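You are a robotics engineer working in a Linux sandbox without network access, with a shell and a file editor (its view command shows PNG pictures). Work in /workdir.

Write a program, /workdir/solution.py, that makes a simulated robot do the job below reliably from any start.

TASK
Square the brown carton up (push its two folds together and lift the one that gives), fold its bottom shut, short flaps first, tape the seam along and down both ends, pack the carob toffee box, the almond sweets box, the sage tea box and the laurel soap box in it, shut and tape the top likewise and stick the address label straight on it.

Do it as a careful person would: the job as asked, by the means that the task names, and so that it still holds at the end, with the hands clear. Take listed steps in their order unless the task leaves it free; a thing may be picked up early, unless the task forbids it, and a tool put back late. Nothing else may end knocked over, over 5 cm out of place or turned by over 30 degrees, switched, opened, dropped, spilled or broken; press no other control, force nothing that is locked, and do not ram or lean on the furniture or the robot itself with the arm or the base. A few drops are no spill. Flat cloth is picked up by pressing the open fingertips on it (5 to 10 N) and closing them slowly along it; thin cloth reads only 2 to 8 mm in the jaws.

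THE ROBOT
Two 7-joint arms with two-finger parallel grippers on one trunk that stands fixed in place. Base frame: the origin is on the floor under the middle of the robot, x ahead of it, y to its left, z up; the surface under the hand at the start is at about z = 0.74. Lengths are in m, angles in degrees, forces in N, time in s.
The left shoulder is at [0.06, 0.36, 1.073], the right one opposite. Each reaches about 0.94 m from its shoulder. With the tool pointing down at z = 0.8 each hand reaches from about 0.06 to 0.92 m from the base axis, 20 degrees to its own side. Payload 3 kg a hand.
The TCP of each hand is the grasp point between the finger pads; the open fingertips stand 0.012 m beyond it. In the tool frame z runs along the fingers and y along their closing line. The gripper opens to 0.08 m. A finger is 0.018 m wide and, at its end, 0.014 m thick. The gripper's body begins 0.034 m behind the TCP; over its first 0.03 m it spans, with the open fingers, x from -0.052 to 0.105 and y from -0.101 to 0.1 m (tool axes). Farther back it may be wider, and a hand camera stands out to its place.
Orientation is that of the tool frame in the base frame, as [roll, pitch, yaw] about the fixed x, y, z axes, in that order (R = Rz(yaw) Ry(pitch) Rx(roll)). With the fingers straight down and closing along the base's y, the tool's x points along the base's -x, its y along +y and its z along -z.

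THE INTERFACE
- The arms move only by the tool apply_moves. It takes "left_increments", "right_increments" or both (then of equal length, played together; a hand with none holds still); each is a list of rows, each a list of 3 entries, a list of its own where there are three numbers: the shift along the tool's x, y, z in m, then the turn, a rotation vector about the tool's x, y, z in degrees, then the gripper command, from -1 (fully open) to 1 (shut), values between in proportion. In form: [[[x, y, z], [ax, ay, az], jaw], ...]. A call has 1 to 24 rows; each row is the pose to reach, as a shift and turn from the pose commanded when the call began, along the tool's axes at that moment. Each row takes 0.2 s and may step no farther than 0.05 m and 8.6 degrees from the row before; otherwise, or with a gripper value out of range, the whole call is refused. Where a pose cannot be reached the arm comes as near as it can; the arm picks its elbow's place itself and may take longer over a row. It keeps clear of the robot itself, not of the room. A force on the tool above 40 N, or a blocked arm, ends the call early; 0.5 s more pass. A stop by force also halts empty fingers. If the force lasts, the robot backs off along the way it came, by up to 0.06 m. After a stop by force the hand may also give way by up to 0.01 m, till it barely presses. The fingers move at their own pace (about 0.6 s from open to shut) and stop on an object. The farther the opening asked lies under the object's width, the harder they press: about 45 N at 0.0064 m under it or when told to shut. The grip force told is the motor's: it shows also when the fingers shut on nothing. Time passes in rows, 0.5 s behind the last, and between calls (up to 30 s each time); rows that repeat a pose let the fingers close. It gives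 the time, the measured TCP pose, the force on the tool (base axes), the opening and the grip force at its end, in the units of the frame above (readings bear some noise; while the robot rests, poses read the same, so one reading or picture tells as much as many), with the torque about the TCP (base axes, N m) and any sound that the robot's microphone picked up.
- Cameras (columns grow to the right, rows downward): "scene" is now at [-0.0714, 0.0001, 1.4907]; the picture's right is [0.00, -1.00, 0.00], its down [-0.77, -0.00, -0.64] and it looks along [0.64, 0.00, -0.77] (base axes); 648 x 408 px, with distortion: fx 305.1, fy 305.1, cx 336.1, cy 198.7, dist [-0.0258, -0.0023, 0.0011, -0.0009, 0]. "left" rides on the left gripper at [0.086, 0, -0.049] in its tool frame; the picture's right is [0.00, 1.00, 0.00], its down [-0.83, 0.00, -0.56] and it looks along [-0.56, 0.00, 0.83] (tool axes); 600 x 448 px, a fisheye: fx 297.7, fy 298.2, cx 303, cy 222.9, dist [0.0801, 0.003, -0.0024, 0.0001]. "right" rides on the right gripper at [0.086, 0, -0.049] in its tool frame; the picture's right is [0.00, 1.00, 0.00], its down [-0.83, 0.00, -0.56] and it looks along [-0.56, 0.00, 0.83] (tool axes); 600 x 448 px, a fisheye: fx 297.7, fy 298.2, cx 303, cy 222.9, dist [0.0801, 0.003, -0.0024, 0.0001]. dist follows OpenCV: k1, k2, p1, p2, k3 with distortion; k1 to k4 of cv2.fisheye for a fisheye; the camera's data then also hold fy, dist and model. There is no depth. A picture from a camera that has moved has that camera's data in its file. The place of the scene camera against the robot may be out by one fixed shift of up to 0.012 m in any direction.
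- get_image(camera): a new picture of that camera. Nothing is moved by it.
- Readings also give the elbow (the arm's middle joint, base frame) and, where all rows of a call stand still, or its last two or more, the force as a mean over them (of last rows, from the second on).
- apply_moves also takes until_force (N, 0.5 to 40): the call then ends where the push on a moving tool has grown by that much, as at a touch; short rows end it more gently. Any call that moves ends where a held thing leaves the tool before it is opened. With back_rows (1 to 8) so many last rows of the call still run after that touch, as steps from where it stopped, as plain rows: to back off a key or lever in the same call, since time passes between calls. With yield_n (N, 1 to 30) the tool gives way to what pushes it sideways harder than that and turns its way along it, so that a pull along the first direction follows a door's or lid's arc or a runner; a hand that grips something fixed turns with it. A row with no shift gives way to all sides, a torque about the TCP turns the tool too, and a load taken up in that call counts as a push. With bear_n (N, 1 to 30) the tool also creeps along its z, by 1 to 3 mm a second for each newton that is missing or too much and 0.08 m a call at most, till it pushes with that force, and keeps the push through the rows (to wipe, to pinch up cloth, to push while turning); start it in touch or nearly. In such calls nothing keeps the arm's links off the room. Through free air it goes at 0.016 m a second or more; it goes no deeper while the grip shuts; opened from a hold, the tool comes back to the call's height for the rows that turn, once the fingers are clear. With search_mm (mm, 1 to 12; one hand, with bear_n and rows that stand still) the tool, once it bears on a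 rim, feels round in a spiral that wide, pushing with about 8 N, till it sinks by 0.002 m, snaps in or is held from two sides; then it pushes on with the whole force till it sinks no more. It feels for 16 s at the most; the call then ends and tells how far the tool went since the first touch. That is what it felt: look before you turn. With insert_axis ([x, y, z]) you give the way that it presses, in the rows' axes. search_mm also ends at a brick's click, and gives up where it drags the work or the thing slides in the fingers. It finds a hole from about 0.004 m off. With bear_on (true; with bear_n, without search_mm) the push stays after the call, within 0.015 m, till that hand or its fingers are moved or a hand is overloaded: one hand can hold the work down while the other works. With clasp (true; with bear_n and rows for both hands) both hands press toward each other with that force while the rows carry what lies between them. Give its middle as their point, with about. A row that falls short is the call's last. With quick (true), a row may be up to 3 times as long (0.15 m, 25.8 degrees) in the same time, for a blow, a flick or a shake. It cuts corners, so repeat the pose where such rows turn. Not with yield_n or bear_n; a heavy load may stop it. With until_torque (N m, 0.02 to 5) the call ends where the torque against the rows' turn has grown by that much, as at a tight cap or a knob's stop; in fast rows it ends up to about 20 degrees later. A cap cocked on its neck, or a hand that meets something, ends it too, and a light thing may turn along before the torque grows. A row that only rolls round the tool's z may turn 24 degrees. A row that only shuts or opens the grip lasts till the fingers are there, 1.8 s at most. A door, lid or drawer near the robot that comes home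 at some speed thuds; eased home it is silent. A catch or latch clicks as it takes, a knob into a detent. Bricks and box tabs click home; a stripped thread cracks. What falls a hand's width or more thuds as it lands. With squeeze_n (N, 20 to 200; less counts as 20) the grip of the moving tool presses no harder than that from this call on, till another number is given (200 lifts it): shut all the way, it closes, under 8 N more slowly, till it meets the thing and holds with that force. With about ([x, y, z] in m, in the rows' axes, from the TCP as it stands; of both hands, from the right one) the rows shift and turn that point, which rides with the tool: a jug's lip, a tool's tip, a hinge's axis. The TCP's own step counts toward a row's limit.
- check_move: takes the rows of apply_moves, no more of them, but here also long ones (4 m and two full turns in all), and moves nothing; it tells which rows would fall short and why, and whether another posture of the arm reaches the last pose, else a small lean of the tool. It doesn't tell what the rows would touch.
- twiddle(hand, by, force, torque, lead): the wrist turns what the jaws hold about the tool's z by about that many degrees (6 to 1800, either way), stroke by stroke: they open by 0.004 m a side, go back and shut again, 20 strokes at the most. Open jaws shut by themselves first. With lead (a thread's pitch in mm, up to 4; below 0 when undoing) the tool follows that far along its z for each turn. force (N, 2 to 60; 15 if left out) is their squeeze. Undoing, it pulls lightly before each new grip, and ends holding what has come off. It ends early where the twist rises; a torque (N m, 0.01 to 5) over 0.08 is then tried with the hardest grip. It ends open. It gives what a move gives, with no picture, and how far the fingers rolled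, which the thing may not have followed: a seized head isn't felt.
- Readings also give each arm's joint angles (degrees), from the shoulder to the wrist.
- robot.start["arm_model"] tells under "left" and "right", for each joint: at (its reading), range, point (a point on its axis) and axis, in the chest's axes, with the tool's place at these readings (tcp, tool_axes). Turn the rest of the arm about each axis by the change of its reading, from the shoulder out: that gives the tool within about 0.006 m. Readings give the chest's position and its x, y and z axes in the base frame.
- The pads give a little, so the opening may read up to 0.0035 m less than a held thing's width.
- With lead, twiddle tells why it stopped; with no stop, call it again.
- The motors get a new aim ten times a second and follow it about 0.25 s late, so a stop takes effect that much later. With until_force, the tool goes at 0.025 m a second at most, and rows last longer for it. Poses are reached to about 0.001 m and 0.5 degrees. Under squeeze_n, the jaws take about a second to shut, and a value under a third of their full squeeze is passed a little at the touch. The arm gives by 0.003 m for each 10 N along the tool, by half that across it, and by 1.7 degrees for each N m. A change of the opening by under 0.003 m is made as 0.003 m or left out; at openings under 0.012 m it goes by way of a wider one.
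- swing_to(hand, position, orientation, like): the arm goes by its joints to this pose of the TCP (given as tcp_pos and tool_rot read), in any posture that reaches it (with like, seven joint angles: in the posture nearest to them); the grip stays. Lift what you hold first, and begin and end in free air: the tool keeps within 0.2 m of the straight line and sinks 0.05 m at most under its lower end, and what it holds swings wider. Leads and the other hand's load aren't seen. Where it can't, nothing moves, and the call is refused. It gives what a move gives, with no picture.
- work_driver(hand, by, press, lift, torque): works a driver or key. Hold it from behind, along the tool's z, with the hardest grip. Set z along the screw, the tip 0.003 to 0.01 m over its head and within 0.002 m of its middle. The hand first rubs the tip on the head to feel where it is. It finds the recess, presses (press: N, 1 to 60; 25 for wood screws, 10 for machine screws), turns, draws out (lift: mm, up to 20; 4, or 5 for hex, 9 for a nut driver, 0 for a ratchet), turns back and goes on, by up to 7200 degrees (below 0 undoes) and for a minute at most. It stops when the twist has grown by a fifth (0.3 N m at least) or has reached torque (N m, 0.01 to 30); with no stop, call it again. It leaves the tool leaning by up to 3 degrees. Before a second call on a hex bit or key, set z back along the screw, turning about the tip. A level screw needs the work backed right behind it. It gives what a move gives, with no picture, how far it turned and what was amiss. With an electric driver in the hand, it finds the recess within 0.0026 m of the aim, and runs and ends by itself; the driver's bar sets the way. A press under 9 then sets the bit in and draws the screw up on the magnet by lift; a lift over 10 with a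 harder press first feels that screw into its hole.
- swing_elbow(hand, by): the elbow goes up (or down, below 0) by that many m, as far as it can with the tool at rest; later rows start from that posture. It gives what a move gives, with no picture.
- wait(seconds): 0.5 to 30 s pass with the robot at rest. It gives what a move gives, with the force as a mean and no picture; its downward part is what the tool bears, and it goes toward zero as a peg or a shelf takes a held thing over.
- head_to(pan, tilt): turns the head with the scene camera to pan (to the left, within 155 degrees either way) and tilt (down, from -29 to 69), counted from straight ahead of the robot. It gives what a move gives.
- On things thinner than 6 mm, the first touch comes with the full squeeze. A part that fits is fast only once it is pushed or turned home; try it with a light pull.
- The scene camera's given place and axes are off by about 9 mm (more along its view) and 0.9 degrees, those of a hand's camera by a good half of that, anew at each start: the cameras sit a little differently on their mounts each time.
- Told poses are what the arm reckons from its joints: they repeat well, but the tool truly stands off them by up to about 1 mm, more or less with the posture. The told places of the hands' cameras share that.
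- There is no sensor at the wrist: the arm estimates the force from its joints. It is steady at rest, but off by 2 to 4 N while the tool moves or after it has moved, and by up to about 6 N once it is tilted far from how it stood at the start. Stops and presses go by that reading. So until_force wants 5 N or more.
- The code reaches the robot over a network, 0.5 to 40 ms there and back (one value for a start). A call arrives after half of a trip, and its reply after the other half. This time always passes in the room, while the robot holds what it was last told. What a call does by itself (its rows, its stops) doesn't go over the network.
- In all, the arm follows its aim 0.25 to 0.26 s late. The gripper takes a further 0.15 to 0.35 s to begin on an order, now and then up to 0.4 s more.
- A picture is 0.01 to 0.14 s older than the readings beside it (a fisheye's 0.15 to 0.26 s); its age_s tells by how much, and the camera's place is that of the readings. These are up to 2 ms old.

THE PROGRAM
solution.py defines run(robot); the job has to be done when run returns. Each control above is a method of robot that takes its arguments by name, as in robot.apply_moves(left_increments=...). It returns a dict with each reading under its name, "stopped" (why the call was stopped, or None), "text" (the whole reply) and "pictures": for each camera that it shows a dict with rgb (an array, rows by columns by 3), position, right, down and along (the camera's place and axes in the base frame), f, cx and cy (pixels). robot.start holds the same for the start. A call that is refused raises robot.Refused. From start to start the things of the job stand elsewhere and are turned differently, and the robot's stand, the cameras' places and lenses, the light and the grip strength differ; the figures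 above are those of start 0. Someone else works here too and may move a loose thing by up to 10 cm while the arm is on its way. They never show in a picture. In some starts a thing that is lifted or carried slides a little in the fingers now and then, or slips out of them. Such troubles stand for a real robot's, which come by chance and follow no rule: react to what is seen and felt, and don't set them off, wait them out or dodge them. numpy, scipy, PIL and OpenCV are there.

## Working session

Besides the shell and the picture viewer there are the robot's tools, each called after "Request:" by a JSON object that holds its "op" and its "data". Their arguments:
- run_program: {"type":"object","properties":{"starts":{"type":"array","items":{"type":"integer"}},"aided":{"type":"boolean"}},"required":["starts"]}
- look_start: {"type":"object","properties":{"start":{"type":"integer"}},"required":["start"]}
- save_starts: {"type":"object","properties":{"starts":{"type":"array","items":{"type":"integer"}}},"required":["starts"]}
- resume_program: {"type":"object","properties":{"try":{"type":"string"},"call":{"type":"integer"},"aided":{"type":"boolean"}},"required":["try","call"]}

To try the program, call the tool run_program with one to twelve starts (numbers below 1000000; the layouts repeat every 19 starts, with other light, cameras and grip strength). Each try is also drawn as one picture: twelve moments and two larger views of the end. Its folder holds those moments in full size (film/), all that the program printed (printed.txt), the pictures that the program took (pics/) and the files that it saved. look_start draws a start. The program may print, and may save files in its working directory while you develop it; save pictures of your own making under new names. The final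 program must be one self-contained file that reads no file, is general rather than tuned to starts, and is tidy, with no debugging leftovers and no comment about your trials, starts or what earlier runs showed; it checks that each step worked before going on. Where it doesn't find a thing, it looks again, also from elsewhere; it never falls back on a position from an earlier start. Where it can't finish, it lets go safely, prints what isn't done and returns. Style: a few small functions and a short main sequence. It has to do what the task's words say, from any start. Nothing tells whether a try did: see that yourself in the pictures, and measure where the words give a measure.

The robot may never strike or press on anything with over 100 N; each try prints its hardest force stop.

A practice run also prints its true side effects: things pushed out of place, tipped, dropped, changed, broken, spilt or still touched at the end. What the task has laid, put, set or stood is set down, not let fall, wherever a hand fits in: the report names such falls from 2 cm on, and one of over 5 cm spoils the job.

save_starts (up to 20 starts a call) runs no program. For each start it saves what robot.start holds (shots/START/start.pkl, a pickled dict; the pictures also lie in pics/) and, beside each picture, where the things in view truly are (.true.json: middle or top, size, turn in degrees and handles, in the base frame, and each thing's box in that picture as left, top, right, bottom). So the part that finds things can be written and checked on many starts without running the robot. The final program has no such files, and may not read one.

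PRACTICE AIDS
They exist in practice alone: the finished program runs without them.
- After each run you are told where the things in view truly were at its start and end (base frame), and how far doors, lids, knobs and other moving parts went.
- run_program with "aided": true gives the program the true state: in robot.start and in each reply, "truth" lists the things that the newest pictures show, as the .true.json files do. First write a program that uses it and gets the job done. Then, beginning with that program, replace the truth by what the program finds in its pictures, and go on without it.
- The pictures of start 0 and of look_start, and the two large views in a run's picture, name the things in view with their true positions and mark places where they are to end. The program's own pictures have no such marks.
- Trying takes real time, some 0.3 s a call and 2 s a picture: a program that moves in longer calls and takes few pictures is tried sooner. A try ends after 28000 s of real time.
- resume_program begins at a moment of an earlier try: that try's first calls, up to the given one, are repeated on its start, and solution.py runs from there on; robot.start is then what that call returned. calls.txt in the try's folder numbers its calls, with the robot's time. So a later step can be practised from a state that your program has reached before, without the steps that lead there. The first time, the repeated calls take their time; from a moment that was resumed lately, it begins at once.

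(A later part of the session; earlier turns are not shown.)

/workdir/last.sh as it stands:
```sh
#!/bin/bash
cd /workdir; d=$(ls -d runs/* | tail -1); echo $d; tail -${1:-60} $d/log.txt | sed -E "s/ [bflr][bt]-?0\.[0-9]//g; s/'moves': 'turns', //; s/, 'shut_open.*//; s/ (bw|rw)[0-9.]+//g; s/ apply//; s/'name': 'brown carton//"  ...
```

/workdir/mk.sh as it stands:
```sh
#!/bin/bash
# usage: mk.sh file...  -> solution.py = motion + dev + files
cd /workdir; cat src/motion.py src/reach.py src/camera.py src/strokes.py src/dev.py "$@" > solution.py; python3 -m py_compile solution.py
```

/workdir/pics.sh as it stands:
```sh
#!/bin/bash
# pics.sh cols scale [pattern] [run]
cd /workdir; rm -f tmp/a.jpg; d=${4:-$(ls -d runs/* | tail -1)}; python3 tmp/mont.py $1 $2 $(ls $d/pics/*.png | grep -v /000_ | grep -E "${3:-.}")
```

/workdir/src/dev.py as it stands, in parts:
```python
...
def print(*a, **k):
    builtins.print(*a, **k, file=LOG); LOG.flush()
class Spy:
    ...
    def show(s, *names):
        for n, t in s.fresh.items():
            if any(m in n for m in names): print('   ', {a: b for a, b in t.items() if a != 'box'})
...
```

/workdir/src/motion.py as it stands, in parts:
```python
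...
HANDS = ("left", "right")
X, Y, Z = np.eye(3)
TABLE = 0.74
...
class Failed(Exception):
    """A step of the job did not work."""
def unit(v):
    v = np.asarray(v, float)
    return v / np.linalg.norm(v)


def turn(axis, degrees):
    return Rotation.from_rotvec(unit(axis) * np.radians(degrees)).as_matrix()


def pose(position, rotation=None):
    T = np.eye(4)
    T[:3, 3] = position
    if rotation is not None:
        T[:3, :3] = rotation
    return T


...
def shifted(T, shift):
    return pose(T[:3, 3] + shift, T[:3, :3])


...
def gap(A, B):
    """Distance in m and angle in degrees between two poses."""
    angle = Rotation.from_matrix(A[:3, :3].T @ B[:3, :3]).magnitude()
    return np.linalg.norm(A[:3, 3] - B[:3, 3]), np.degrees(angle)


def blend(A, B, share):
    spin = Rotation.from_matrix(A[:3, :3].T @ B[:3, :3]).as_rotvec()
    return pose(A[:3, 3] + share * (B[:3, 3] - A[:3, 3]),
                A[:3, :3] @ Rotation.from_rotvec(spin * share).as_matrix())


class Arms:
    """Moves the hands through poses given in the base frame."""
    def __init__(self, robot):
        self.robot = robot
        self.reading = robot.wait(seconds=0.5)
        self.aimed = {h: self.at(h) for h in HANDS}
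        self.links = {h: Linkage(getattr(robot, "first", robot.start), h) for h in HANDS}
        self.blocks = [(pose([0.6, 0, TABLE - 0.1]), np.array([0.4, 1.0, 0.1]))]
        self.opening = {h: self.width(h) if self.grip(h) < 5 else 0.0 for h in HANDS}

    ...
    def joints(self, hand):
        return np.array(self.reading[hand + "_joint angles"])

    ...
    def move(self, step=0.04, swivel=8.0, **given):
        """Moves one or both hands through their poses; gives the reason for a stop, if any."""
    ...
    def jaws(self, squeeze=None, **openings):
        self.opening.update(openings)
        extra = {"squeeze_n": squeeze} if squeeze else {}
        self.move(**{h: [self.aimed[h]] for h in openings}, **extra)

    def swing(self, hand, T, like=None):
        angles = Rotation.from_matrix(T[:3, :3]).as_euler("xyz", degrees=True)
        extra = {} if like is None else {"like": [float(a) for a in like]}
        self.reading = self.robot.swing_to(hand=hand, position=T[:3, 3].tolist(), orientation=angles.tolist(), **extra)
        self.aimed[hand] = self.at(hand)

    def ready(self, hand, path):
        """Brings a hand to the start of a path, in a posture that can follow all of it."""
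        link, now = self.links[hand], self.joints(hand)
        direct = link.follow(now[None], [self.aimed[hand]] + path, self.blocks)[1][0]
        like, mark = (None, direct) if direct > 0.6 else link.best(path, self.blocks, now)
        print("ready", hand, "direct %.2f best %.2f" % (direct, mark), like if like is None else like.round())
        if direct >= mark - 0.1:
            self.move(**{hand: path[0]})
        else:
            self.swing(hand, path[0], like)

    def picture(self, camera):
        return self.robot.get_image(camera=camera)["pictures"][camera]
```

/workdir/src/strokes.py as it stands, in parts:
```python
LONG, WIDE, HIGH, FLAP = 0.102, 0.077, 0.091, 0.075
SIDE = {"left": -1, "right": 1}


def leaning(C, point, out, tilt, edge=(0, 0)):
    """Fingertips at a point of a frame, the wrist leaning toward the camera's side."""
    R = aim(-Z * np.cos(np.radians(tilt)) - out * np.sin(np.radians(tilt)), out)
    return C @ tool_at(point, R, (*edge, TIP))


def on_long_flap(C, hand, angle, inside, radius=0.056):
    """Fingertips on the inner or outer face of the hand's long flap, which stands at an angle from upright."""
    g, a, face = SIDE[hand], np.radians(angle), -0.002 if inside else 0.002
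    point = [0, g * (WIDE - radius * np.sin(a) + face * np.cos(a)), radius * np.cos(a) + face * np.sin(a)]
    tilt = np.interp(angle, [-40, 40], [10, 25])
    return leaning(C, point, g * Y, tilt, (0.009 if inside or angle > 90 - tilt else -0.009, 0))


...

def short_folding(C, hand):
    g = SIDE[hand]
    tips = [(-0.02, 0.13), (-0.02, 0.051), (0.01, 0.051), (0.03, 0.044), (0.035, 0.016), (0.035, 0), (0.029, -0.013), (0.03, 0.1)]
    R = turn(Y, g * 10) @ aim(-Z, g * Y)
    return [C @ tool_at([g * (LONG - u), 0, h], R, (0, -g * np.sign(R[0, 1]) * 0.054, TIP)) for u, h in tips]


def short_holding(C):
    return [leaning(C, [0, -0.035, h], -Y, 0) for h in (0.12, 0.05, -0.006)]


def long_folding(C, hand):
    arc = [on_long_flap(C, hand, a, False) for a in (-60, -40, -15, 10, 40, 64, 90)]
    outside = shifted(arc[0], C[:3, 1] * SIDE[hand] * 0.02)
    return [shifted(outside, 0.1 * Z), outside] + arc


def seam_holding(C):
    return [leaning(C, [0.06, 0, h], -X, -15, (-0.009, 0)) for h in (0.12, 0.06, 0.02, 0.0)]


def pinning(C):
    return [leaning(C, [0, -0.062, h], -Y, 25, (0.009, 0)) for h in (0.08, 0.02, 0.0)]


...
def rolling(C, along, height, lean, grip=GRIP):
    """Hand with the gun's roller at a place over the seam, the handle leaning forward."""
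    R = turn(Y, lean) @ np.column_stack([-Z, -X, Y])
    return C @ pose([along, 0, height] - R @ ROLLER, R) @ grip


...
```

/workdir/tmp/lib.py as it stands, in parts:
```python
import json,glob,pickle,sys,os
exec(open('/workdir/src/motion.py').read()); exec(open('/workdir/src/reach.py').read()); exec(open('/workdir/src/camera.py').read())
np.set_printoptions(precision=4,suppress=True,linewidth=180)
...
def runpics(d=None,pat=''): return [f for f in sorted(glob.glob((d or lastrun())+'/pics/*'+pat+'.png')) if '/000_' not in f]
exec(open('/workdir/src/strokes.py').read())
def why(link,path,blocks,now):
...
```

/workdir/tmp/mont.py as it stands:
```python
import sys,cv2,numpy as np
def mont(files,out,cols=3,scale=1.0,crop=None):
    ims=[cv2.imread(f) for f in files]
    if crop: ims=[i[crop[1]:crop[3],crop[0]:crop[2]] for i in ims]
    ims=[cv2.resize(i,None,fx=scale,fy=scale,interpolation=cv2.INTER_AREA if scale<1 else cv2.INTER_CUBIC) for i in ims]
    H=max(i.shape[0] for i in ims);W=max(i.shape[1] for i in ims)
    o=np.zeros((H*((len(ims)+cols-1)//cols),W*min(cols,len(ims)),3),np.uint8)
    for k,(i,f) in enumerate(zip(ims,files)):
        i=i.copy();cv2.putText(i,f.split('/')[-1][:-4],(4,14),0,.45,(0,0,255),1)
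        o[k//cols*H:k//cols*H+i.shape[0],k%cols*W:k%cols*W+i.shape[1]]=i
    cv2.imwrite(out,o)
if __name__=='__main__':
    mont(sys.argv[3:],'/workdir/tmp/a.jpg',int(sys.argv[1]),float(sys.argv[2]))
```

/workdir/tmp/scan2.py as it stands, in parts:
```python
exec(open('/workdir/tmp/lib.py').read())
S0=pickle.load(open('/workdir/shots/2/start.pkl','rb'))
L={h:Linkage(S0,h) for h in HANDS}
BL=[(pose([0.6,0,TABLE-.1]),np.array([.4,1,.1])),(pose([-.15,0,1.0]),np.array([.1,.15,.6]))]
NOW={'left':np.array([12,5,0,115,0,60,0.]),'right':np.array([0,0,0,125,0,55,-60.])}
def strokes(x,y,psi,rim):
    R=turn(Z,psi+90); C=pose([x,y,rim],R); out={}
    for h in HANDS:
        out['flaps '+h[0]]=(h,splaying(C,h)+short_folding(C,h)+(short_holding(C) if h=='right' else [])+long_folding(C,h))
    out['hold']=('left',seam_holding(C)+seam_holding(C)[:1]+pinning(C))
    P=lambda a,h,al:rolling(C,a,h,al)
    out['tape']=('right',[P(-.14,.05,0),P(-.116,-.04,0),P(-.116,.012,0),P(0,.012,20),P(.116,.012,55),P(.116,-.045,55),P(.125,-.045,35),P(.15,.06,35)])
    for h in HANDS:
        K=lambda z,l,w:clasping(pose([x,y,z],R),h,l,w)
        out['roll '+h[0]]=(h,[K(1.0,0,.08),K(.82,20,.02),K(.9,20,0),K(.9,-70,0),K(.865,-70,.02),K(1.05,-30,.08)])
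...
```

View /workdir/tmp/a.jpg

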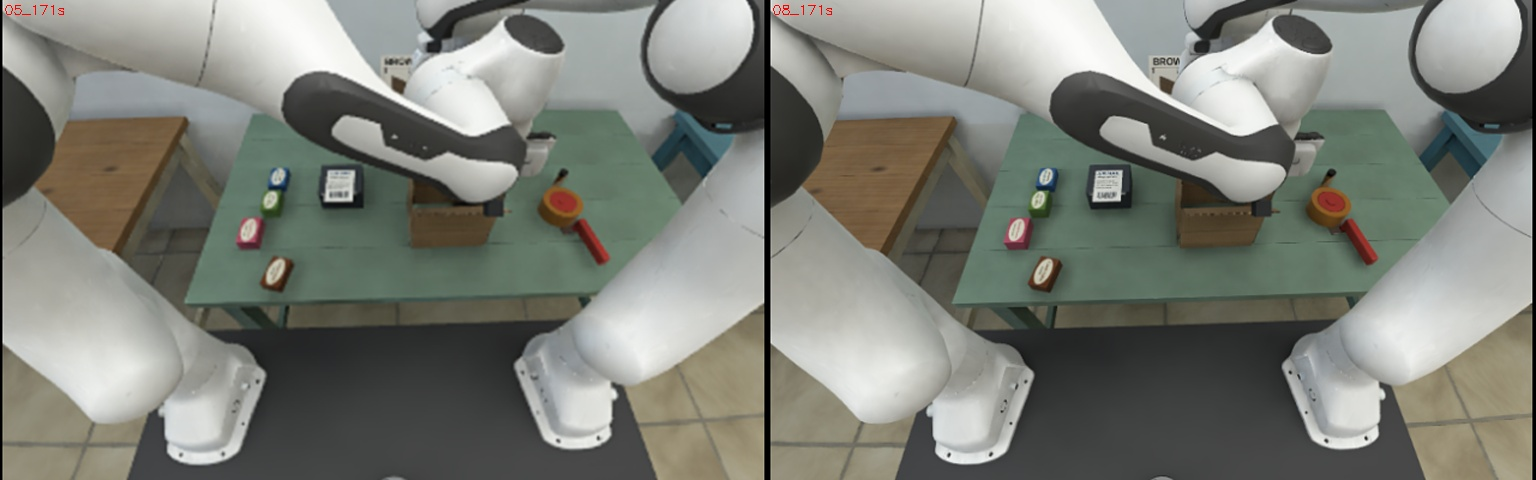

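```bash
cd /workdir
cat > src/reach.py <<'EOF'


def clearance(balls, blocks):
    """Least distance of balls (x, y, z, radius along the last axis) from blocks (pose, half sizes)."""
    least = np.full(balls.shape[:-2], 1.0)
    for place, half in blocks:
        over = np.abs((balls[..., :3] - place[:3, 3]) @ place[:3, :3]) - half
        distance = np.linalg.norm(np.maximum(over, 0), axis=-1) + np.minimum(over.max(-1), 0)
        least = np.minimum(least, (distance - balls[..., 3]).min(-1))
    return least


def apart(one, other):
    """Least distance between two sets of balls."""
    distance = np.linalg.norm(one[..., :, None, :3] - other[..., None, :, :3], axis=-1)
    return (distance - one[..., :, None, 3] - other[..., None, :, 3]).min((-1, -2))


HAND_BALLS = np.array([[0, -0.075, -0.06, 0.03], [0, 0.075, -0.06, 0.03], [0, 0, -0.075, 0.045],
                       [0.082, 0, -0.06, 0.027], [0, -0.04, -0.005, 0.015], [0, 0.04, -0.005, 0.015]])


def carried(balls, p, R):
    """Balls given in the tool's frame, for many tool poses."""
    centres = p[:, None] + balls[:, :3] @ R.transpose(0, 2, 1)
    return np.concatenate([centres, np.broadcast_to(balls[:, 3:], (len(p), len(balls), 1))], -1)


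class Linkage:
    """Kinematics of one arm, for many postures at once."""

    def __init__(self, start, hand):
        model = start["arm_model"][hand]
        chest = pose(start["chest position"], np.array(start["chest axes"]).T)
        self.zero = np.array(model["at"], float)
        self.limits = np.array(model["range"], float).T
        self.axes = np.array([unit(chest[:3, :3] @ a) for a in model["axis"]])
        self.points = np.array(model["point"]) @ chest[:3, :3].T + chest[:3, 3]
        self.tool = chest @ pose(model["tcp"], Rotation.from_matrix(np.array(model["tool_axes"]).T).as_matrix())
        self.cross = np.array([np.cross(np.eye(3), a) for a in self.axes])
        self.side = SIDE[hand]

    def forward(self, q):
        """Tool position, tool rotation, and each joint's axis and point."""
        angle = np.radians(q - self.zero)[..., None, None]
        spins = np.eye(3) + np.sin(angle) * self.cross + (1 - np.cos(angle)) * (self.cross @ self.cross)
        R, t, axes, points = np.tile(np.eye(3), (len(q), 1, 1)), np.zeros((len(q), 3)), [], []
        for i in range(7):
            axes.append(R @ self.axes[i])
            points.append(R @ self.points[i] + t)
            R = R @ spins[:, i]
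            t = points[-1] - R @ self.points[i]
        return R @ self.tool[:3, 3] + t, R @ self.tool[:3, :3], np.stack(axes, 1), np.stack(points, 1)

    def toward(self, q, T, rounds):
        """Least joint motion toward a tool pose, as the arm makes it; also what is left of the way."""
        for _ in range(rounds):
            p, R, axes, points = self.forward(q)
            miss = np.hstack([T[:3, 3] - p, Rotation.from_matrix(T[:3, :3] @ R.transpose(0, 2, 1)).as_rotvec()])
            J = np.concatenate([np.cross(axes, p[:, None] - points), axes], 2)
            step = J @ np.linalg.solve(J.transpose(0, 2, 1) @ J + 1e-4 * np.eye(6), miss[..., None])
            step = np.degrees(step[..., 0])
            q = np.clip(q + step * np.minimum(1, 15 / (np.abs(step).max(1, keepdims=True) + 1e-9)), *self.limits)
        return q, np.linalg.norm(miss * [1, 1, 1, 0.2, 0.2, 0.2], axis=1)

    def balls(self, q):
        """Balls that wrap the arm from the shoulder to the flange."""
        p, R, axes, points = self.forward(q)
        shoulder, elbow, wrist, z = points[:, 1], points[:, 3], points[:, 4], R[:, :, 2]
        bulge = 0.065 * self.side * axes[:, 5]
        parts = [(shoulder + s * (elbow - shoulder), 0.08) for s in (0, 0.5, 1)]
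        parts += [(elbow + s * (wrist - elbow), 0.065) for s in (0.25, 0.5, 1)]
        parts += [(elbow + s * (wrist - elbow) + bulge, 0.05) for s in (0.75, 1)]
        parts += [(p - back * z, r) for back, r in ((0.21, 0.06), (0.17, 0.055), (0.12, 0.05))]
        return np.stack([np.column_stack([c, np.full(len(q), r)]) for c, r in parts], 1)

    def follow(self, q, path, blocks):
        """Postures at a path's poses from each first posture, and a mark for each: above 0 is safe, 1 is ample."""
        track, mark = [q], np.ones(len(q))
        for A, B in zip(path, path[1:]):
            distance, angle = gap(A, B)
            count = int(np.ceil(max(distance / 0.03, angle / 6)))
            for i in range(count):
                before = q
                q, miss = self.toward(q, blend(A, B, (i + 1) / count), 3)
                room = np.minimum(q - self.limits[0], self.limits[1] - q).min(1)
                free = clearance(self.balls(q), blocks)
                mark = np.min([mark, (room - 1) / 15, 1 - miss / 0.002, free / 0.04, 2 - np.abs(q - before).max(1) / 18], 0)
            track.append(q)
        return np.stack(track, 1), mark

    def postures(self, T, count=150):
        """Postures of all kinds that put the tool at a pose."""
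        low, high = [-100, -50, -100, 60, -160, 0, -205], [100, 70, 100, 165, 160, 130, 115]
        q, miss = self.toward(np.random.default_rng(0).uniform(low, high, (count, 7)), T, 30)
        q = q[(miss < 0.001) & (np.abs(q[:, 2]) < 120)]
        return q[np.unique(np.round(q / [20, 999, 20, 999, 60, 999, 90]), axis=0, return_index=True)[1]]

    def sweep(self, now, q, blocks, load):
        """How clear of the blocks the arm, the hand and its load stay when the joints go straight to each posture."""
        way = (now + np.linspace(0.1, 0.9, 9)[:, None, None] * (q - now)).reshape(-1, 7)
        balls = np.concatenate([self.balls(way), carried(load, *self.forward(way)[:2])], 1)
        return clearance(balls, blocks).reshape(9, -1).min(0)

    def options(self, now, path, blocks, load, anew):
        """Ways to follow a path: the tracks, their marks and their costs. The first begins without a swing."""
        p, R = self.forward(now[None])[:2]
        track, mark = self.follow(now[None], [pose(p[0], R[0])] + path, blocks)
        track, cost = track[:, 1:], np.zeros(1)
        q = self.postures(path[0]) if anew else []
        if len(q):
            tracks, marks = self.follow(q, path, blocks)
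            marks = np.minimum(marks, self.sweep(now, q, blocks, load) / 0.04)
            track, mark = np.vstack([track, tracks]), np.r_[mark, marks]
            cost = np.r_[cost, 0.12 + 0.0003 * np.abs(q - now).sum(1)]
        elbows = self.forward(track.reshape(-1, 7))[3][:, 3, 2].reshape(len(track), -1)
        return track, mark, cost + 0.001 * np.abs(track[:, 0, 2]) + 3 * np.maximum(0, 1.22 - elbows.min(1))
EOF
python3 - <<'EOF'
s=open('/workdir/src/motion.py').read()
a=s.index('    def ready('); b=s.index('    def picture')
s=s[:a]+'''    def plan(self, steps, blocks=()):
        """Marks a course of steps (each with poses for one or both hands) and picks the postures to begin it in."""
        found = {}
        for h in HANDS:
            given = [step[h] for step in steps if h in step]
            path, last = [], given[0] if given else self.aimed[h]
            for step in steps:
                last = step.get(h, last)
                path.append(last)
            track, mark, cost = self.links[h].options(self.joints(h), path, self.blocks + list(blocks), self.load[h], given)
            keep = np.argsort(cost - mark)[:16]
            balls = self.links[h].balls(track[keep].reshape(-1, 7)).reshape(len(keep), len(steps), -1, 4)
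            found[h] = keep, track[keep, 0], mark[keep] if given else np.ones(1), cost[keep], balls
        left, right = found["left"], found["right"]
        between = (apart(left[4][:, None], right[4][None]).min(-1) + 0.01) / 0.04
        marks = np.minimum(np.minimum.outer(left[2], right[2]), between)
        worth = marks + 0.1 * np.add.outer(left[2], right[2]) - np.add.outer(left[3], right[3])
        picks = np.unravel_index(worth.argmax(), worth.shape)
        self.why = (left[2][picks[0]], right[2][picks[1]], between[picks])
        return marks[picks], {h: found[h][1][i] if found[h][0][i] else None for h, i in zip(HANDS, picks)}

    def ready(self, steps, blocks=()):
        """Brings the hands to where a course of steps begins, in postures that can follow all of it."""
        mark, postures = self.plan(steps, blocks)
        print("ready", np.round(self.why, 2), {h: q.round() for h, q in postures.items() if q is not None})
        first = {h: step[h] for step in steps[::-1] for h in step}
        for h in first:
            if postures[h] is not None:
                self.swing(h, first[h], postures[h])
        self.go(**first, step=0.04)

    def go(self, step=0.015, **given):
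        """A move that has to go through."""
        stopped = self.move(step=step, **given)
        if stopped:
            raise Failed(f"a move was stopped ({stopped})")

    def play(self, steps, **given):
        """Goes through a course of steps."""
        ways = {h: [self.aimed[h]] for step in steps for h in step}
        for step in steps:
            for h, way in ways.items():
                way.append(step.get(h, way[-1]))
        self.go(**{h: way[1:] for h, way in ways.items()}, **given)

'''+s[b:]
s=s.replace('''        self.blocks = [(pose([0.6, 0, TABLE - 0.1]), np.array([0.4, 1.0, 0.1]))]''','''        self.blocks = [(pose([0.6, 0, TABLE - 0.1]), np.array([0.4, 1.0, 0.1])),
                       (pose([-0.15, 0, 1.0]), np.array([0.1, 0.15, 0.6]))]
        self.load = {h: HAND_BALLS for h in HANDS}''')
s=s.replace('X, Y, Z = np.eye(3)','SIDE = {"left": -1, "right": 1}\nX, Y, Z = np.eye(3)')
open('/workdir/src/motion.py','w').write(s)
s=open('/workdir/src/strokes.py').read()
s=s.replace('SIDE = {"left": -1, "right": 1}\n','')
s=s.replace("point = [0, g * (WIDE","point = [g * 0.025, g * (WIDE")
s+='''

def together(path, C):
    return [dict(zip(HANDS, poses)) for poses in zip(*(path(C, h) for h in HANDS))]


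def alone(hand, path):
    return [{hand: T} for T in path]


def shutting(C):
    """Short flaps in; the left hand holds them while the right brings its long flap over; then the left its own."""
    hold, first, second = short_holding(C), long_folding(C, "right"), long_folding(C, "left")
    clear = {h: shifted(way[-1], 0.11 * Z + 0.05 * SIDE[h] * C[:3, 1]) for h, way in zip(HANDS, (second, first))}
    return (together(short_folding, C) + alone("right", first[:1]) + alone("left", hold) + alone("right", first[1:7])
            + alone("left", [hold[1], second[0]]) + alone("right", first[7:]) + alone("left", second[1:]) + [clear])
'''
open('/workdir/src/strokes.py','w').write(s)
s=open('/workdir/tmp/lib.py').read()
s=s[:s.index('def why')]+'''
S0=pickle.load(open('/workdir/shots/2/start.pkl','rb'))
class Dry:
    def __init__(s): s.start=S0
    def wait(s,**k): return dict(S0)
def dry(ql=None,qr=None):
    a=Arms(Dry())
    for h,q in (('left',ql),('right',qr)):
        if q is not None:
            a.reading[h+'_joint angles']=list(q); p,R=a.links[h].forward(np.array(q,float)[None])[:2]; a.aimed[h]=pose(p[0],R[0])
    return a
def leaflet(x,y,yaw=0): return (pose([x,y,.74],turn(Z,yaw))@pose([.068,0,.133],turn(Y,27)),np.array([.003,.21,.15]))
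'''
open('/workdir/tmp/lib.py','w').write(s)
EOF
cat > tmp/t.py <<'EOF'
exec(open('/workdir/tmp/lib.py').read())
import time
a=dry(); a.blocks.append(leaflet(.71,-.2))
for x,y,psi in ((.45,-.16,180),(.45,-.1,180),(.4,-.1,180),(.45,-.16,165),(.36,-.05,180)):
    C=pose([x,y,.907],turn(Z,psi+90)); t=time.time()
    m,p=a.plan(together(splaying,C)+shutting(C)); print(x,y,psi,np.round(a.why,2),{h:None if q is None else q.round() for h,q in p.items()},time.time()-t)
    P=lambda a,h,al:rolling(C,a,h,al)
    st=alone('left',seam_holding(C))+alone('right',[P(-.14,.08,0),P(-.116,-.04,0),P(-.116,.012,0),P(-.07,.012,10)])+alone('left',seam_holding(C)[:1]+pinning(C))+alone('right',[P(0,.012,10),P(.1,.012,10),P(.116,.012,55),P(.116,-.045,55),P(.125,-.045,35),P(.15,.06,35)])
    m,p=a.plan(st); print('   tape',np.round(a.why,2),{h:None if q is None else q.round() for h,q in p.items()})
EOF
python3 tmp/t.py
```

```text
0.45 -0.16 180 [ 0.99  0.99 -0.13] {'left': None, 'right': array([ 118.,  -47.,  -84.,  117.,  -32.,   90., -130.])} 0.5677306652069092
   tape [ 0.98  0.99 -1.58] {'left': None, 'right': array([ 52.,  51., -48.,  58.,  80., 162.,  44.])}
0.45 -0.1 180 [0.98 0.99 0.39] {'left': None, 'right': array([ 131.,  -62.,  -82.,  111.,  -43.,   97., -116.])} 0.5110065937042236
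   tape [ 1.    0.99 -1.94] {'left': None, 'right': None}
0.4 -0.1 180 [0.97 1.   0.55] {'left': None, 'right': array([ 125.,  -63.,  -78.,  120.,  -41.,   94., -112.])} 0.48174214363098145
   tape [ 1.    1.   -1.91] {'left': None, 'right': None}
0.45 -0.16 165 [0.97 0.86 0.41] {'left': None, 'right': array([ 112.,  -52.,  -80.,  121.,  -33.,   87., -115.])} 0.5587353706359863
   tape [ 0.99  1.   -1.65] {'left': None, 'right': array([-15.,  57.,  65.,  71.,  28., 118.,  77.])}
0.36 -0.05 180 [0.8  0.64 0.56] {'left': None, 'right': array([ 128.,  -53.,  -78.,  124.,  -33.,   86., -111.])} 0.541917085647583
   tape [ 0.99  1.   -1.12] {'left': None, 'right': array([ -2.,  59.,  71.,  75.,  25., 113.,  79.])}
```

```bash
cd /workdir && cat > tmp/scan3.py <<'EOF'
exec(open('/workdir/tmp/lib.py').read())
a=dry([20,-10,0,125,0,50,20],[0,-10,0,125,0,50,-30])
def taping(C):
    P=lambda a,h,al:rolling(C,a,h,al)
    return alone('left',seam_holding(C)[::-1][:1])+alone('right',[P(-.14,.08,0),P(-.116,-.04,0),P(-.116,.012,0),P(-.07,.012,10)])+alone('left',seam_holding(C)[1:2]+pinning(C))+alone('right',[P(0,.012,10),P(.1,.012,10),P(.116,.012,55),P(.116,-.045,55),P(.125,-.045,35),P(.15,.06,35)])
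def f(st):
    m=a.plan(st)[0]; return '/'.join('%3.1f'%v if v>0 else '  .' for v in a.why)+('*' if m>.4 else ' ')
if __name__=='__main__':
  for psi in eval(sys.argv[1]):
    for x in (.38,.44,.50):
      for y in (-.22,-.12,-.02):
        C=pose([x,y,.907],turn(Z,psi+90)); C2=pose([x,y,.833],turn(Z,psi+90))
        print(psi,'%.2f %+.2f'%(x,y),'splay',f(together(splaying,C)),'short',f(together(short_folding,C)),'long',f(shutting(C)[8:]),'tape',f(taping(C)),f(taping(C2)),flush=True)
EOF
(OMP_NUM_THREADS=1 python3 tmp/scan3.py "[90,105,120]" > tmp/s1.txt & OMP_NUM_THREADS=1 python3 tmp/scan3.py "[135,150]" > tmp/s2.txt; wait); cat tmp/s1.txt tmp/s2.txt
```

```text
90 0.38 -0.22 splay 1.0/0.2/2.7  short   ./  ./1.5  long 1.0/  ./1.2  tape 1.0/  ./2.7  1.0/  ./2.7 
90 0.38 -0.12 splay 1.0/0.4/2.7* short 1.0/  ./2.1  long 1.0/0.3/1.2  tape 1.0/  ./  .  1.0/  ./  . 
90 0.38 -0.02 splay 1.0/0.9/2.7* short 1.0/0.9/1.7* long 0.9/0.7/1.2* tape 1.0/  ./2.0  1.0/  ./1.5 
90 0.44 -0.22 splay 1.0/0.9/2.7* short   ./  ./1.9  long 1.0/0.7/0.9* tape 1.0/  ./2.7  1.0/  ./  . 
90 0.44 -0.12 splay 1.0/1.0/2.7* short 0.9/0.3/1.8  long 1.0/1.0/1.2* tape 1.0/  ./0.7  1.0/  ./  . 
90 0.44 -0.02 splay 1.0/1.0/2.0* short 1.0/1.0/1.5* long 1.0/1.0/1.2* tape 1.0/  ./2.7  1.0/  ./2.6 
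90 0.50 -0.22 splay 1.0/1.0/2.2* short   ./  ./1.5  long 1.0/1.0/1.0* tape 1.0/  ./  .  1.0/  ./1.2 
90 0.50 -0.12 splay 1.0/1.0/1.9* short   ./0.4/1.4  long 1.0/1.0/1.1* tape 1.0/  ./1.2  1.0/  ./2.3 
90 0.50 -0.02 splay 1.0/1.0/1.8* short 1.0/1.0/1.2* long 1.0/1.0/1.2* tape 1.0/0.0/2.7  1.0/0.2/2.7 
105 0.38 -0.22 splay 1.0/0.7/2.7* short 1.0/  ./3.4  long 1.0/0.3/0.5  tape 1.0/  ./  .  1.0/  ./  . 
105 0.38 -0.12 splay 1.0/0.9/2.7* short 1.0/  ./2.9  long 0.9/0.6/0.9* tape 1.0/  ./2.7  1.0/  ./2.7 
105 0.38 -0.02 splay 0.8/1.0/2.6* short 1.0/0.4/2.4* long 1.0/0.9/1.1* tape 1.0/  ./0.2  1.0/  ./1.1 
105 0.44 -0.22 splay 1.0/1.0/2.5* short   ./  ./1.6  long 1.0/1.0/1.2* tape 1.0/  ./0.4  1.0/  ./0.7 
105 0.44 -0.12 splay 1.0/1.0/2.5* short 1.0/  ./2.6  long 1.0/1.0/1.0* tape 1.0/  ./  .  1.0/  ./  . 
105 0.44 -0.02 splay 1.0/1.0/2.1* short 1.0/0.7/2.1* long 1.0/1.0/1.0* tape 1.0/  ./0.9  1.0/  ./2.5 
105 0.50 -0.22 splay 1.0/1.0/2.4* short   ./  ./2.6  long 1.0/1.0/1.2* tape 1.0/0.3/1.5  1.0/0.4/1.9 
105 0.50 -0.12 splay 1.0/1.0/2.3* short 0.8/0.5/2.4* long 1.0/1.0/1.2* tape 1.0/  ./  .  1.0/  ./2.6 
105 0.50 -0.02 splay 1.0/1.0/1.9* short 1.0/0.9/1.9* long 1.0/1.0/0.9* tape 1.0/  ./2.3  1.0/0.0/2.7 
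120 0.38 -0.22 splay 1.0/0.9/2.2* short 1.0/  ./4.0  long 1.0/0.8/1.2* tape 1.0/0.4/0.9  1.0/0.4/1.6 
120 0.38 -0.12 splay 1.0/1.0/2.5* short 1.0/  ./3.0  long 1.0/0.9/1.2* tape 1.0/  ./  .  1.0/0.1/  . 
120 0.38 -0.02 splay 0.9/1.0/2.7* short 1.0/0.2/3.0  long 0.6/1.0/0.6* tape 0.8/  ./  .  0.8/  ./0.2 
120 0.44 -0.22 splay 1.0/1.0/2.0* short 1.0/  ./3.5  long 1.0/1.0/1.2* tape 1.0/0.9/0.7* 1.0/0.9/1.4*
120 0.44 -0.12 splay 1.0/1.0/2.3* short 1.0/  ./3.2  long 1.0/1.0/1.2* tape 1.0/0.3/1.5  1.0/0.3/2.0 
120 0.44 -0.02 splay 1.0/1.0/2.7* short 1.0/0.6/2.9* long 0.8/1.0/1.2* tape 1.0/0.0/2.3  0.9/0.2/2.6 
120 0.50 -0.22 splay 1.0/1.0/2.0* short 0.2/  ./3.4  long 1.0/1.0/1.1* tape 1.0/1.0/1.0* 1.0/1.0/1.1*
120 0.50 -0.12 splay 1.0/1.0/2.2* short 1.0/0.4/3.2  long 1.0/1.0/1.2* tape 1.0/0.9/1.3* 1.0/1.0/1.7*
120 0.50 -0.02 splay 1.0/1.0/2.6* short 1.0/1.0/2.7* long 0.9/1.0/1.0* tape 1.0/0.7/1.9* 1.0/0.8/2.2*
135 0.38 -0.22 splay 1.0/1.0/1.8* short 1.0/  ./4.7  long 0.9/1.0/1.2* tape 1.0/1.0/1.2* 1.0/1.0/1.1*
135 0.38 -0.12 splay 1.0/1.0/2.0* short 1.0/  ./3.2  long 1.0/1.0/1.2* tape 1.0/0.8/0.9* 1.0/0.8/1.5*
135 0.38 -0.02 splay 0.8/1.0/2.3* short 1.0/  ./3.3  long 0.1/1.0/0.1  tape 0.6/0.5/1.6* 0.7/0.5/2.1*
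135 0.44 -0.22 splay 1.0/1.0/1.7* short 1.0/  ./2.4  long 1.0/1.0/1.2* tape 1.0/1.0/1.2* 1.0/1.0/0.7*
135 0.44 -0.12 splay 1.0/1.0/1.9* short 1.0/  ./3.6  long 0.9/1.0/1.0* tape 1.0/1.0/1.2* 1.0/1.0/1.2*
135 0.44 -0.02 splay 0.9/1.0/2.2* short 1.0/0.4/3.2* long 0.9/1.0/1.0* tape 0.9/1.0/1.3* 0.9/1.0/1.7*
135 0.50 -0.22 splay 1.0/1.0/1.7* short 1.0/0.3/3.9  long 1.0/1.0/1.2* tape 1.0/1.0/0.6* 1.0/1.0/0.7*
135 0.50 -0.12 splay 1.0/1.0/1.9* short 1.0/0.5/3.5* long 1.0/1.0/0.7* tape 1.0/1.0/1.1* 1.0/1.0/0.7*
135 0.50 -0.02 splay 1.0/1.0/2.2* short 1.0/1.0/3.2* long 0.9/1.0/1.0* tape 1.0/1.0/0.8* 1.0/1.0/1.0*
150 0.38 -0.22 splay 1.0/1.0/1.4* short 1.0/  ./2.1  long 1.0/1.0/1.0* tape 1.0/1.0/0.5* 1.0/1.0/0.8*
150 0.38 -0.12 splay 1.0/1.0/1.7* short 1.0/  ./4.3  long 1.0/1.0/1.2* tape 1.0/1.0/1.1* 1.0/1.0/0.9*
150 0.38 -0.02 splay 0.8/1.0/1.9* short 1.0/0.1/3.8  long 0.5/1.0/0.9* tape 0.8/1.0/0.7* 0.8/1.0/1.2*
150 0.44 -0.22 splay 1.0/1.0/1.2* short 1.0/0.1/4.7  long 1.0/1.0/0.8* tape 1.0/1.0/0.2  1.0/1.0/0.3 
150 0.44 -0.12 splay 1.0/1.0/1.7* short 1.0/0.2/4.2  long 0.8/1.0/0.3  tape 1.0/1.0/0.6* 1.0/1.0/0.9*
150 0.44 -0.02 splay 0.8/1.0/1.9* short 1.0/0.6/3.7* long 0.9/1.0/1.1* tape 0.8/1.0/0.8* 1.0/1.0/0.6*
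150 0.50 -0.22 splay 1.0/1.0/1.0* short 1.0/0.8/4.5* long 1.0/1.0/0.7* tape 1.0/1.0/  .  1.0/1.0/  . 
150 0.50 -0.12 splay 1.0/1.0/1.7* short 1.0/0.9/4.1* long 0.9/1.0/0.4  tape 1.0/1.0/  .  1.0/1.0/  . 
150 0.50 -0.02 splay 1.0/1.0/1.9* short 1.0/0.9/3.6* long 1.0/1.0/1.1* tape 1.0/  ./  .  1.0/  ./  . 
```

```bash
cd /workdir
python3 - <<'EOF'
s=open('/workdir/src/strokes.py').read()
s=s.replace("point = [g * 0.025, g * (WIDE","point = [0, g * (WIDE")
a=s.index('def short_folding'); b=s.index('def short_holding')
s=s[:a]+'''def short_folding(C, hand):
    g = SIDE[hand]
    tips = [(-0.02, 0.13), (-0.02, 0.051), (0.01, 0.051), (0.03, 0.044), (0.04, 0.02), (0.046, 0), (0.043, -0.012), (0.043, 0.1)]
    return [leaning(C, [g * (LONG - u + 0.02), g * 0.045, h], g * Y, 15, (0.009, 0)) for u, h in tips]


'''+s[b:]
a=s.index('def shutting')
s=s[:a]+'''def long_flaps(C):
    """The right hand brings its long flap over the short ones that the left holds down; then the left its own."""
    first, second = long_folding(C, "right"), long_folding(C, "left")
    clear = {h: shifted(way[-1], 0.11 * Z + 0.05 * SIDE[h] * C[:3, 1]) for h, way in zip(HANDS, (second, first))}
    return (alone("right", first[1:7]) + alone("left", [short_holding(C)[1], second[0]]) + alone("right", first[7:])
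            + alone("left", second[1:]) + [clear])


def pinching(C):
    return leaning(C, [-LONG, 0, 0.05], -Y, 0)
'''
open('/workdir/src/strokes.py','w').write(s)
EOF
cat > tmp/t.py <<'EOF'
exec(open('/workdir/tmp/scan3.py').read().split("if __name__")[0])
for psi in (135,145):
  for x in (.36,.42,.48):
    for y in (-.2,-.1,0):
        C=pose([x,y,.907],turn(Z,psi+90))
        print(psi,x,y,f(together(splaying,C)+together(short_folding,C)+alone('right',long_folding(C,'right')[:1])+alone('left',short_holding(C))+long_flaps(C)),f(taping(C)))
EOF
python3 tmp/t.py
cat > exp/e12.py <<'EOF'
def leaflet(x,y,yaw=0): return (pose([x,y,.74],turn(Z,yaw))@pose([.068,0,.133],turn(Y,27)),np.array([.003,.21,.15]))
def main(r):
    a=Arms(r); r.verbose=1
    a.opening.update(left=.04,right=.012)
    a.blocks+=[leaflet(.712,-.2)]
    a.move(left=shifted(a.aimed['left'],[0,.05,.05]),right=shifted(a.aimed['right'],[0,-.1,.08]))
    C0=pose([.45,-.16,.907],turn(Z,271)); C=pose([.43,-.13,.907],turn(Z,230))
    up=lambda T:shifted(T,.08*Z)
    way=[up(pinching(C0)),pinching(C0),pinching(blend(C0,C,.5)),pinching(C),up(pinching(C))]
    a.ready(alone('left',way)); a.go(left=way[1]); a.jaws(20,left=0); a.go(left=way[2:4],swivel=4); a.jaws(left=.03); a.go(left=way[4])
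    r.show('wall')
    a.opening.update(left=.012)
    sp,sh,lo=together(splaying,C),together(short_folding,C),long_flaps(C); ho=alone('right',long_folding(C,'right')[:1])+alone('left',short_holding(C))
    a.go(left=shifted(way[4],-.15*C[:3,1]),step=.04)
    a.ready(sp[-1:]+sp+sh+ho+lo)
    a.play(sp[:1],step=.04)
    rows={h+'_increments':a.rows(h,[shifted(a.aimed[h],-SIDE[h]*C[:3,1]*.004*i) for i in range(1,15)]) for h in HANDS}
    print(r.check_move(**rows)['text'][:700])
    a.play(sp[1:]); a.play(sh[:1],step=.04); a.play(sh[1:4]); a.play(sh[4:6]); a.play(sh[6:7]); a.play(sh[7:])
    a.opening.update(left=.08)
    a.play(ho[:2],step=.04); a.play(ho[2:]); a.picture('scene')
    a.play(lo[:4]); a.play(lo[4:6]); a.play(lo[6:8])
    a.opening.update(left=.012)
    a.play(lo[8:10]); a.play(lo[10:15]); a.play(lo[15:-1]); a.picture('scene'); r.show('wall')
    a.play(lo[-1:]); a.picture('scene'); r.show('wall')
EOF
./mk.sh exp/e12.py
```

```text
135 0.36 -0.2 0.9/0.1/0.6  1.0/1.0/1.5*
135 0.36 -0.1 0.7/0.3/1.2  0.8/0.5/1.1*
135 0.36 0   ./0.6/  .  0.3/0.2/1.8 
135 0.42 -0.2 0.9/0.8/1.2* 1.0/1.0/1.4*
135 0.42 -0.1 0.8/0.9/1.2* 1.0/1.0/0.8*
135 0.42 0 0.6/1.0/1.2* 0.8/0.9/1.5*
135 0.48 -0.2 1.0/1.0/1.1* 1.0/1.0/1.0*
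135 0.48 -0.1 1.0/1.0/1.2* 1.0/1.0/1.1*
135 0.48 0 0.7/1.0/1.2* 1.0/1.0/1.0*
145 0.36 -0.2 0.9/0.5/0.9* 1.0/1.0/0.9*
145 0.36 -0.1 0.5/0.5/1.2* 1.0/1.0/1.0*
145 0.36 0 0.2/1.0/1.2  0.8/1.0/1.2*
145 0.42 -0.2 1.0/1.0/0.9* 1.0/1.0/0.8*
145 0.42 -0.1 1.0/1.0/1.1* 1.0/1.0/1.2*
145 0.42 0 0.7/1.0/0.8* 0.7/1.0/0.8*
145 0.48 -0.2 1.0/1.0/1.1* 1.0/1.0/0.2 
145 0.48 -0.1 0.9/1.0/0.9* 1.0/1.0/0.6*
145 0.48 0 0.7/1.0/1.2* 0.7/0.9/  . 
```

Request:
{"op": "resume_program", "data": {"try": "023_start4", "call": 70, "aided": true}}

```text
start 4: the program ran to its end; ended at 179 s after 15 calls; force stops 1, the hardest at 40 N; side effects: none; picture: runs/028_start4/film.png
truly, at the start (base frame, m): brown carton middle [0.405, -0.125, 0.742], turned -90.0 degrees; carob toffee box middle [0.296, 0.278, 0.756], turned 166.0 degrees; brown carton inside top [0.365, -0.125, 0.818], turned -90.0 degrees; almond sweets box middle [0.301, 0.123, 0.758], turned -172.0 degrees; sage tea box middle [0.426, 0.055, 0.76], turned -107.0 degrees; laurel soap box middle [0.419, 0.171, 0.755], turned 22.0 degrees; address label middle [0.535, 0.13, 0.815], turned -90.0 degrees; brown carton back top flap middle [0.489, -0.275, 0.751], turned to 0.0 degrees (shut 90.0, open 0.0); brown carton front top flap middle [0.489, -0.125, 0.742], turned to 0.0 degrees (shut 90.0, open 0.0); brown carton back wall middle [0.405, -0.275, 0.751], turned to 178.0 degrees (shut 90.0, open 0.0); brown carton left top flap middle [0.485, -0.1, 0.748], turned to 0.0 degrees (shut 90.0, open 0.0); brown carton left wall middle [0.405, -0.1, 0.748], turned to 2.0 degrees (shut 90.0, open 0.0); leaflet middle [0.809, -0.2, 0.873], turned -90.0 degrees; brown carton back bottom flap middle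 [0.321, -0.275, 0.751], turned to 0.0 degrees (shut 90.0, open 0.0); label feeder middle [0.561, 0.13, 0.777], turned -90.0 degrees; brown carton front bottom flap middle [0.321, -0.125, 0.742], turned to 0.0 degrees (shut 90.0, open 0.0)
truly, at the end (base frame, m): brown carton middle [0.393, -0.098, 0.861], turned -118.0 degrees; carob toffee box middle [0.296, 0.278, 0.756], turned 166.0 degrees; almond sweets box middle [0.42, 0.371, 0.758], turned -180.0 degrees; sage tea box middle [0.52, 0.331, 0.76], turned 0.0 degrees; laurel soap box middle [0.62, 0.33, 0.755], turned 0.0 degrees; address label middle [0.535, 0.131, 0.815], turned -90.0 degrees; brown carton front bottom flap middle [0.396, -0.099, 0.945], turned to 4.0 degrees (shut 90.0, open 0.0); brown carton back bottom flap middle [0.515, -0.192, 0.945], turned to -0.6 degrees (shut 90.0, open 0.0); brown carton right bottom flap middle [0.406, -0.235, 0.941], turned to 0.0 degrees (shut 90.0, open 0.0); brown carton left bottom flap middle [0.502, -0.054, 0.941], turned to -0.8 degrees (shut 90.0, open 0.0); brown carton back wall middle [0.515, -0.192, 0.861], turned to 100.4 degrees (shut 90.0, open 0.0); brown carton right wall middle [0.406, -0.235, 0.861], turned to 79.6 degrees (shut 90.0, open 0.0); brown carton left wall middle [0.502, -0.055, 0.861], turned to 79.6 degrees (shut 90.0, open 0.0); brown carton back top flap middle [0.515, -0.192, 0.778], turned to 0.2 degrees (shut 90.0, open 0.0); brown carton front top flap middle [0.394, -0.098, 0.778], turned to 2.0 degrees (shut 90.0, open 0.0); brown carton right top flap middle [0.406, -0.235, 0.782], turned to 0.0 degrees (shut 90.0, open 0.0)
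truly, parts that move: brown carton back top flap turns from 90 (shut) to 0 (open) degrees: 0 at the start, 0 to 0.3 on the way, 0.2 at the end; brown carton front top flap turns from 90 (shut) to 0 (open) degrees: 0 at the start, 0 to 2 on the way, 2 at the end; brown carton back wall turns from 90 (shut) to 0 (open) degrees: 178 at the start, 90.8 to 178 on the way, 100.4 at the end; brown carton left top flap turns from 90 (shut) to 0 (open) degrees: 0 at the start, 0 to 0 on the way, -0 at the end; brown carton left wall turns from 90 (shut) to 0 (open) degrees: 2 at the start, 2 to 89.2 on the way, 79.6 at the end; brown carton back bottom flap turns from 90 (shut) to 0 (open) degrees: 0 at the start, -0.6 to 0 on the way, -0.6 at the end; brown carton front bottom flap turns from 90 (shut) to 0 (open) degrees: 0 at the start, 0 to 4 on the way, 4 at the end; brown carton left bottom flap turns from 90 (shut) to 0 (open) degrees: -0 at the start, -0.8 to -0 on the way, -0.8 at the end
21, in main
    a.play(sp[1:]); a.play(sh[:1],step=.04); a.play(sh[1:4]); a.play(sh[4:6]); a.play(sh[6:7]); a.play(sh[7:])
    ~~~~~~^^^^^^^^
  File "solution.py", line 190, in play
    self.go(**{h: way[1:] for h, way in ways.items()}, **given)
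    ~~~~~~~^^^^^^^^^^^^^^^^^^^^^^^^^^^^^^^^^^^^^^^^^^^^^^^^^^^^
  File "solution.py", line 182, in go
    raise Failed(f"a move was stopped ({stopped})")
<run_path>.Failed: a move was stopped (stopped in row 7 (left hand): the force on the tool passed its limit at 40 N (the readings are from after the stop); the commanded pose is now the measured one)
```

```bash
cd /workdir && W=200 ./last.sh 60; ./pics.sh 3 .8
```

```text
runs/028_start4
#1 153s wait L[0.452 0.038 1.069] F[-0.5 -0.2 -0.5] w50 R[0.453 -0.358 1.068] F[-1.7 -3.9 1.7] w50 lw88.9
#2 154s L[0.452 0.089 1.119] F[0.6 -1.0 -1.1] w40 R[0.453 -0.458 1.149] F[-1.9 -1.7 1.7] w12 lw88.9
ready [1.   1.   7.63] {}
#3 157s L[0.449 -0.058 1.049] F[-1.5 0.9 1.3] w40 lw88.9
#4 159s L[0.448 -0.058 0.969] F[-0.5 -0.1 2.2] w40 lw88.9
#5 162s L[0.448 -0.058 0.969] F[-0.5 -0.4 2.1] w3 lw89.2
#6 165s L[0.496 -0.052 0.969] F[-1.6 1.6 1.0] w3 lw79.5
#7 166s L[0.496 -0.052 0.969] F[-1.4 1.7 1.2] w30 lw79.4
#8 168s L[0.496 -0.052 1.049] F[-1.0 0.4 -0.7] w30 lw79.4
    { left wall', 'centre': [0.496, -0.052, 0.861], 'axis': [0.0, 0.0, 1.0], 'pivot': [0.553, -0.102, 0.861], 'now': 79.4
    { back wall', 'centre': [0.505, -0.19, 0.861], 'axis': [0.0, 0.0, 1.0], 'pivot': [0.454, -0.276, 0.861], 'now': 100.6
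    { right wall', 'centre': [0.396, -0.229, 0.861], 'axis': [0.0, 0.0, 1.0], 'pivot': [0.339, -0.18, 0.861], 'now': 79.4
#9 169s L[0.381 0.044 1.049] F[-1.1 1.2 0.6] w12 lw79.4
ready [0.98 1.   1.18] {'left': array([ 73., -12., -16., 139.,  -9.,  44.,  23.]), 'right': array([107., -53., -78., 125., -43.,  78., -90.])}
#10 172s swing L[0.334 -0.049 1.042] F[-0.3 2.8 1.2] w12 lw79.4
#11 175s swing R[0.526 -0.211 1.042] F[-0.5 -1.8 1.1] w12 lw79.4
#12 176s L[0.334 -0.050 1.044] F[-0.5 2.4 1.4] w12 R[0.526 -0.211 1.042] F[0.6 -1.7 0.6] w12 lw79.4
#13 177s L[0.389 -0.096 1.045] F[-1.8 0.2 0.8] w12 R[0.471 -0.165 1.044] F[-0.1 -2.4 1.2] w12 lw79.4
every row is in reach
#15 179s L[0.391 -0.097 0.996] F[-1.1 -0.6 1.3] w12 R[0.472 -0.165 0.978] F[-1.4 -2.8 2.7] w12 fb4.0 ft2.0 lw79.6 stopped in row 7 (left hand): the force on the tool passed its limit at 40 N (the read
Traceback (most recent call last):
  File "solution.py", line 489, in run
    main(spy)
    ~~~~^^^^^
  File "solution.py", line 521, in main
    a.play(sp[1:]); a.play(sh[:1],step=.04); a.play(sh[1:4]); a.play(sh[4:6]); a.play(sh[6:7]); a.play(sh[7:])
    ~~~~~~^^^^^^^^
  File "solution.py", line 190, in play
    self.go(**{h: way[1:] for h, way in ways.items()}, **given)
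    ~~~~~~~^^^^^^^^^^^^^^^^^^^^^^^^^^^^^^^^^^^^^^^^^^^^^^^^^^^^
  File "solution.py", line 182, in go
    raise Failed(f"a move was stopped ({stopped})")
<run_path>.Failed: a move was stopped (stopped in row 7 (left hand): the force on the tool passed its limit at 40 N (the readings are from after the stop); the commanded pose is now the measured one)

END 15
```

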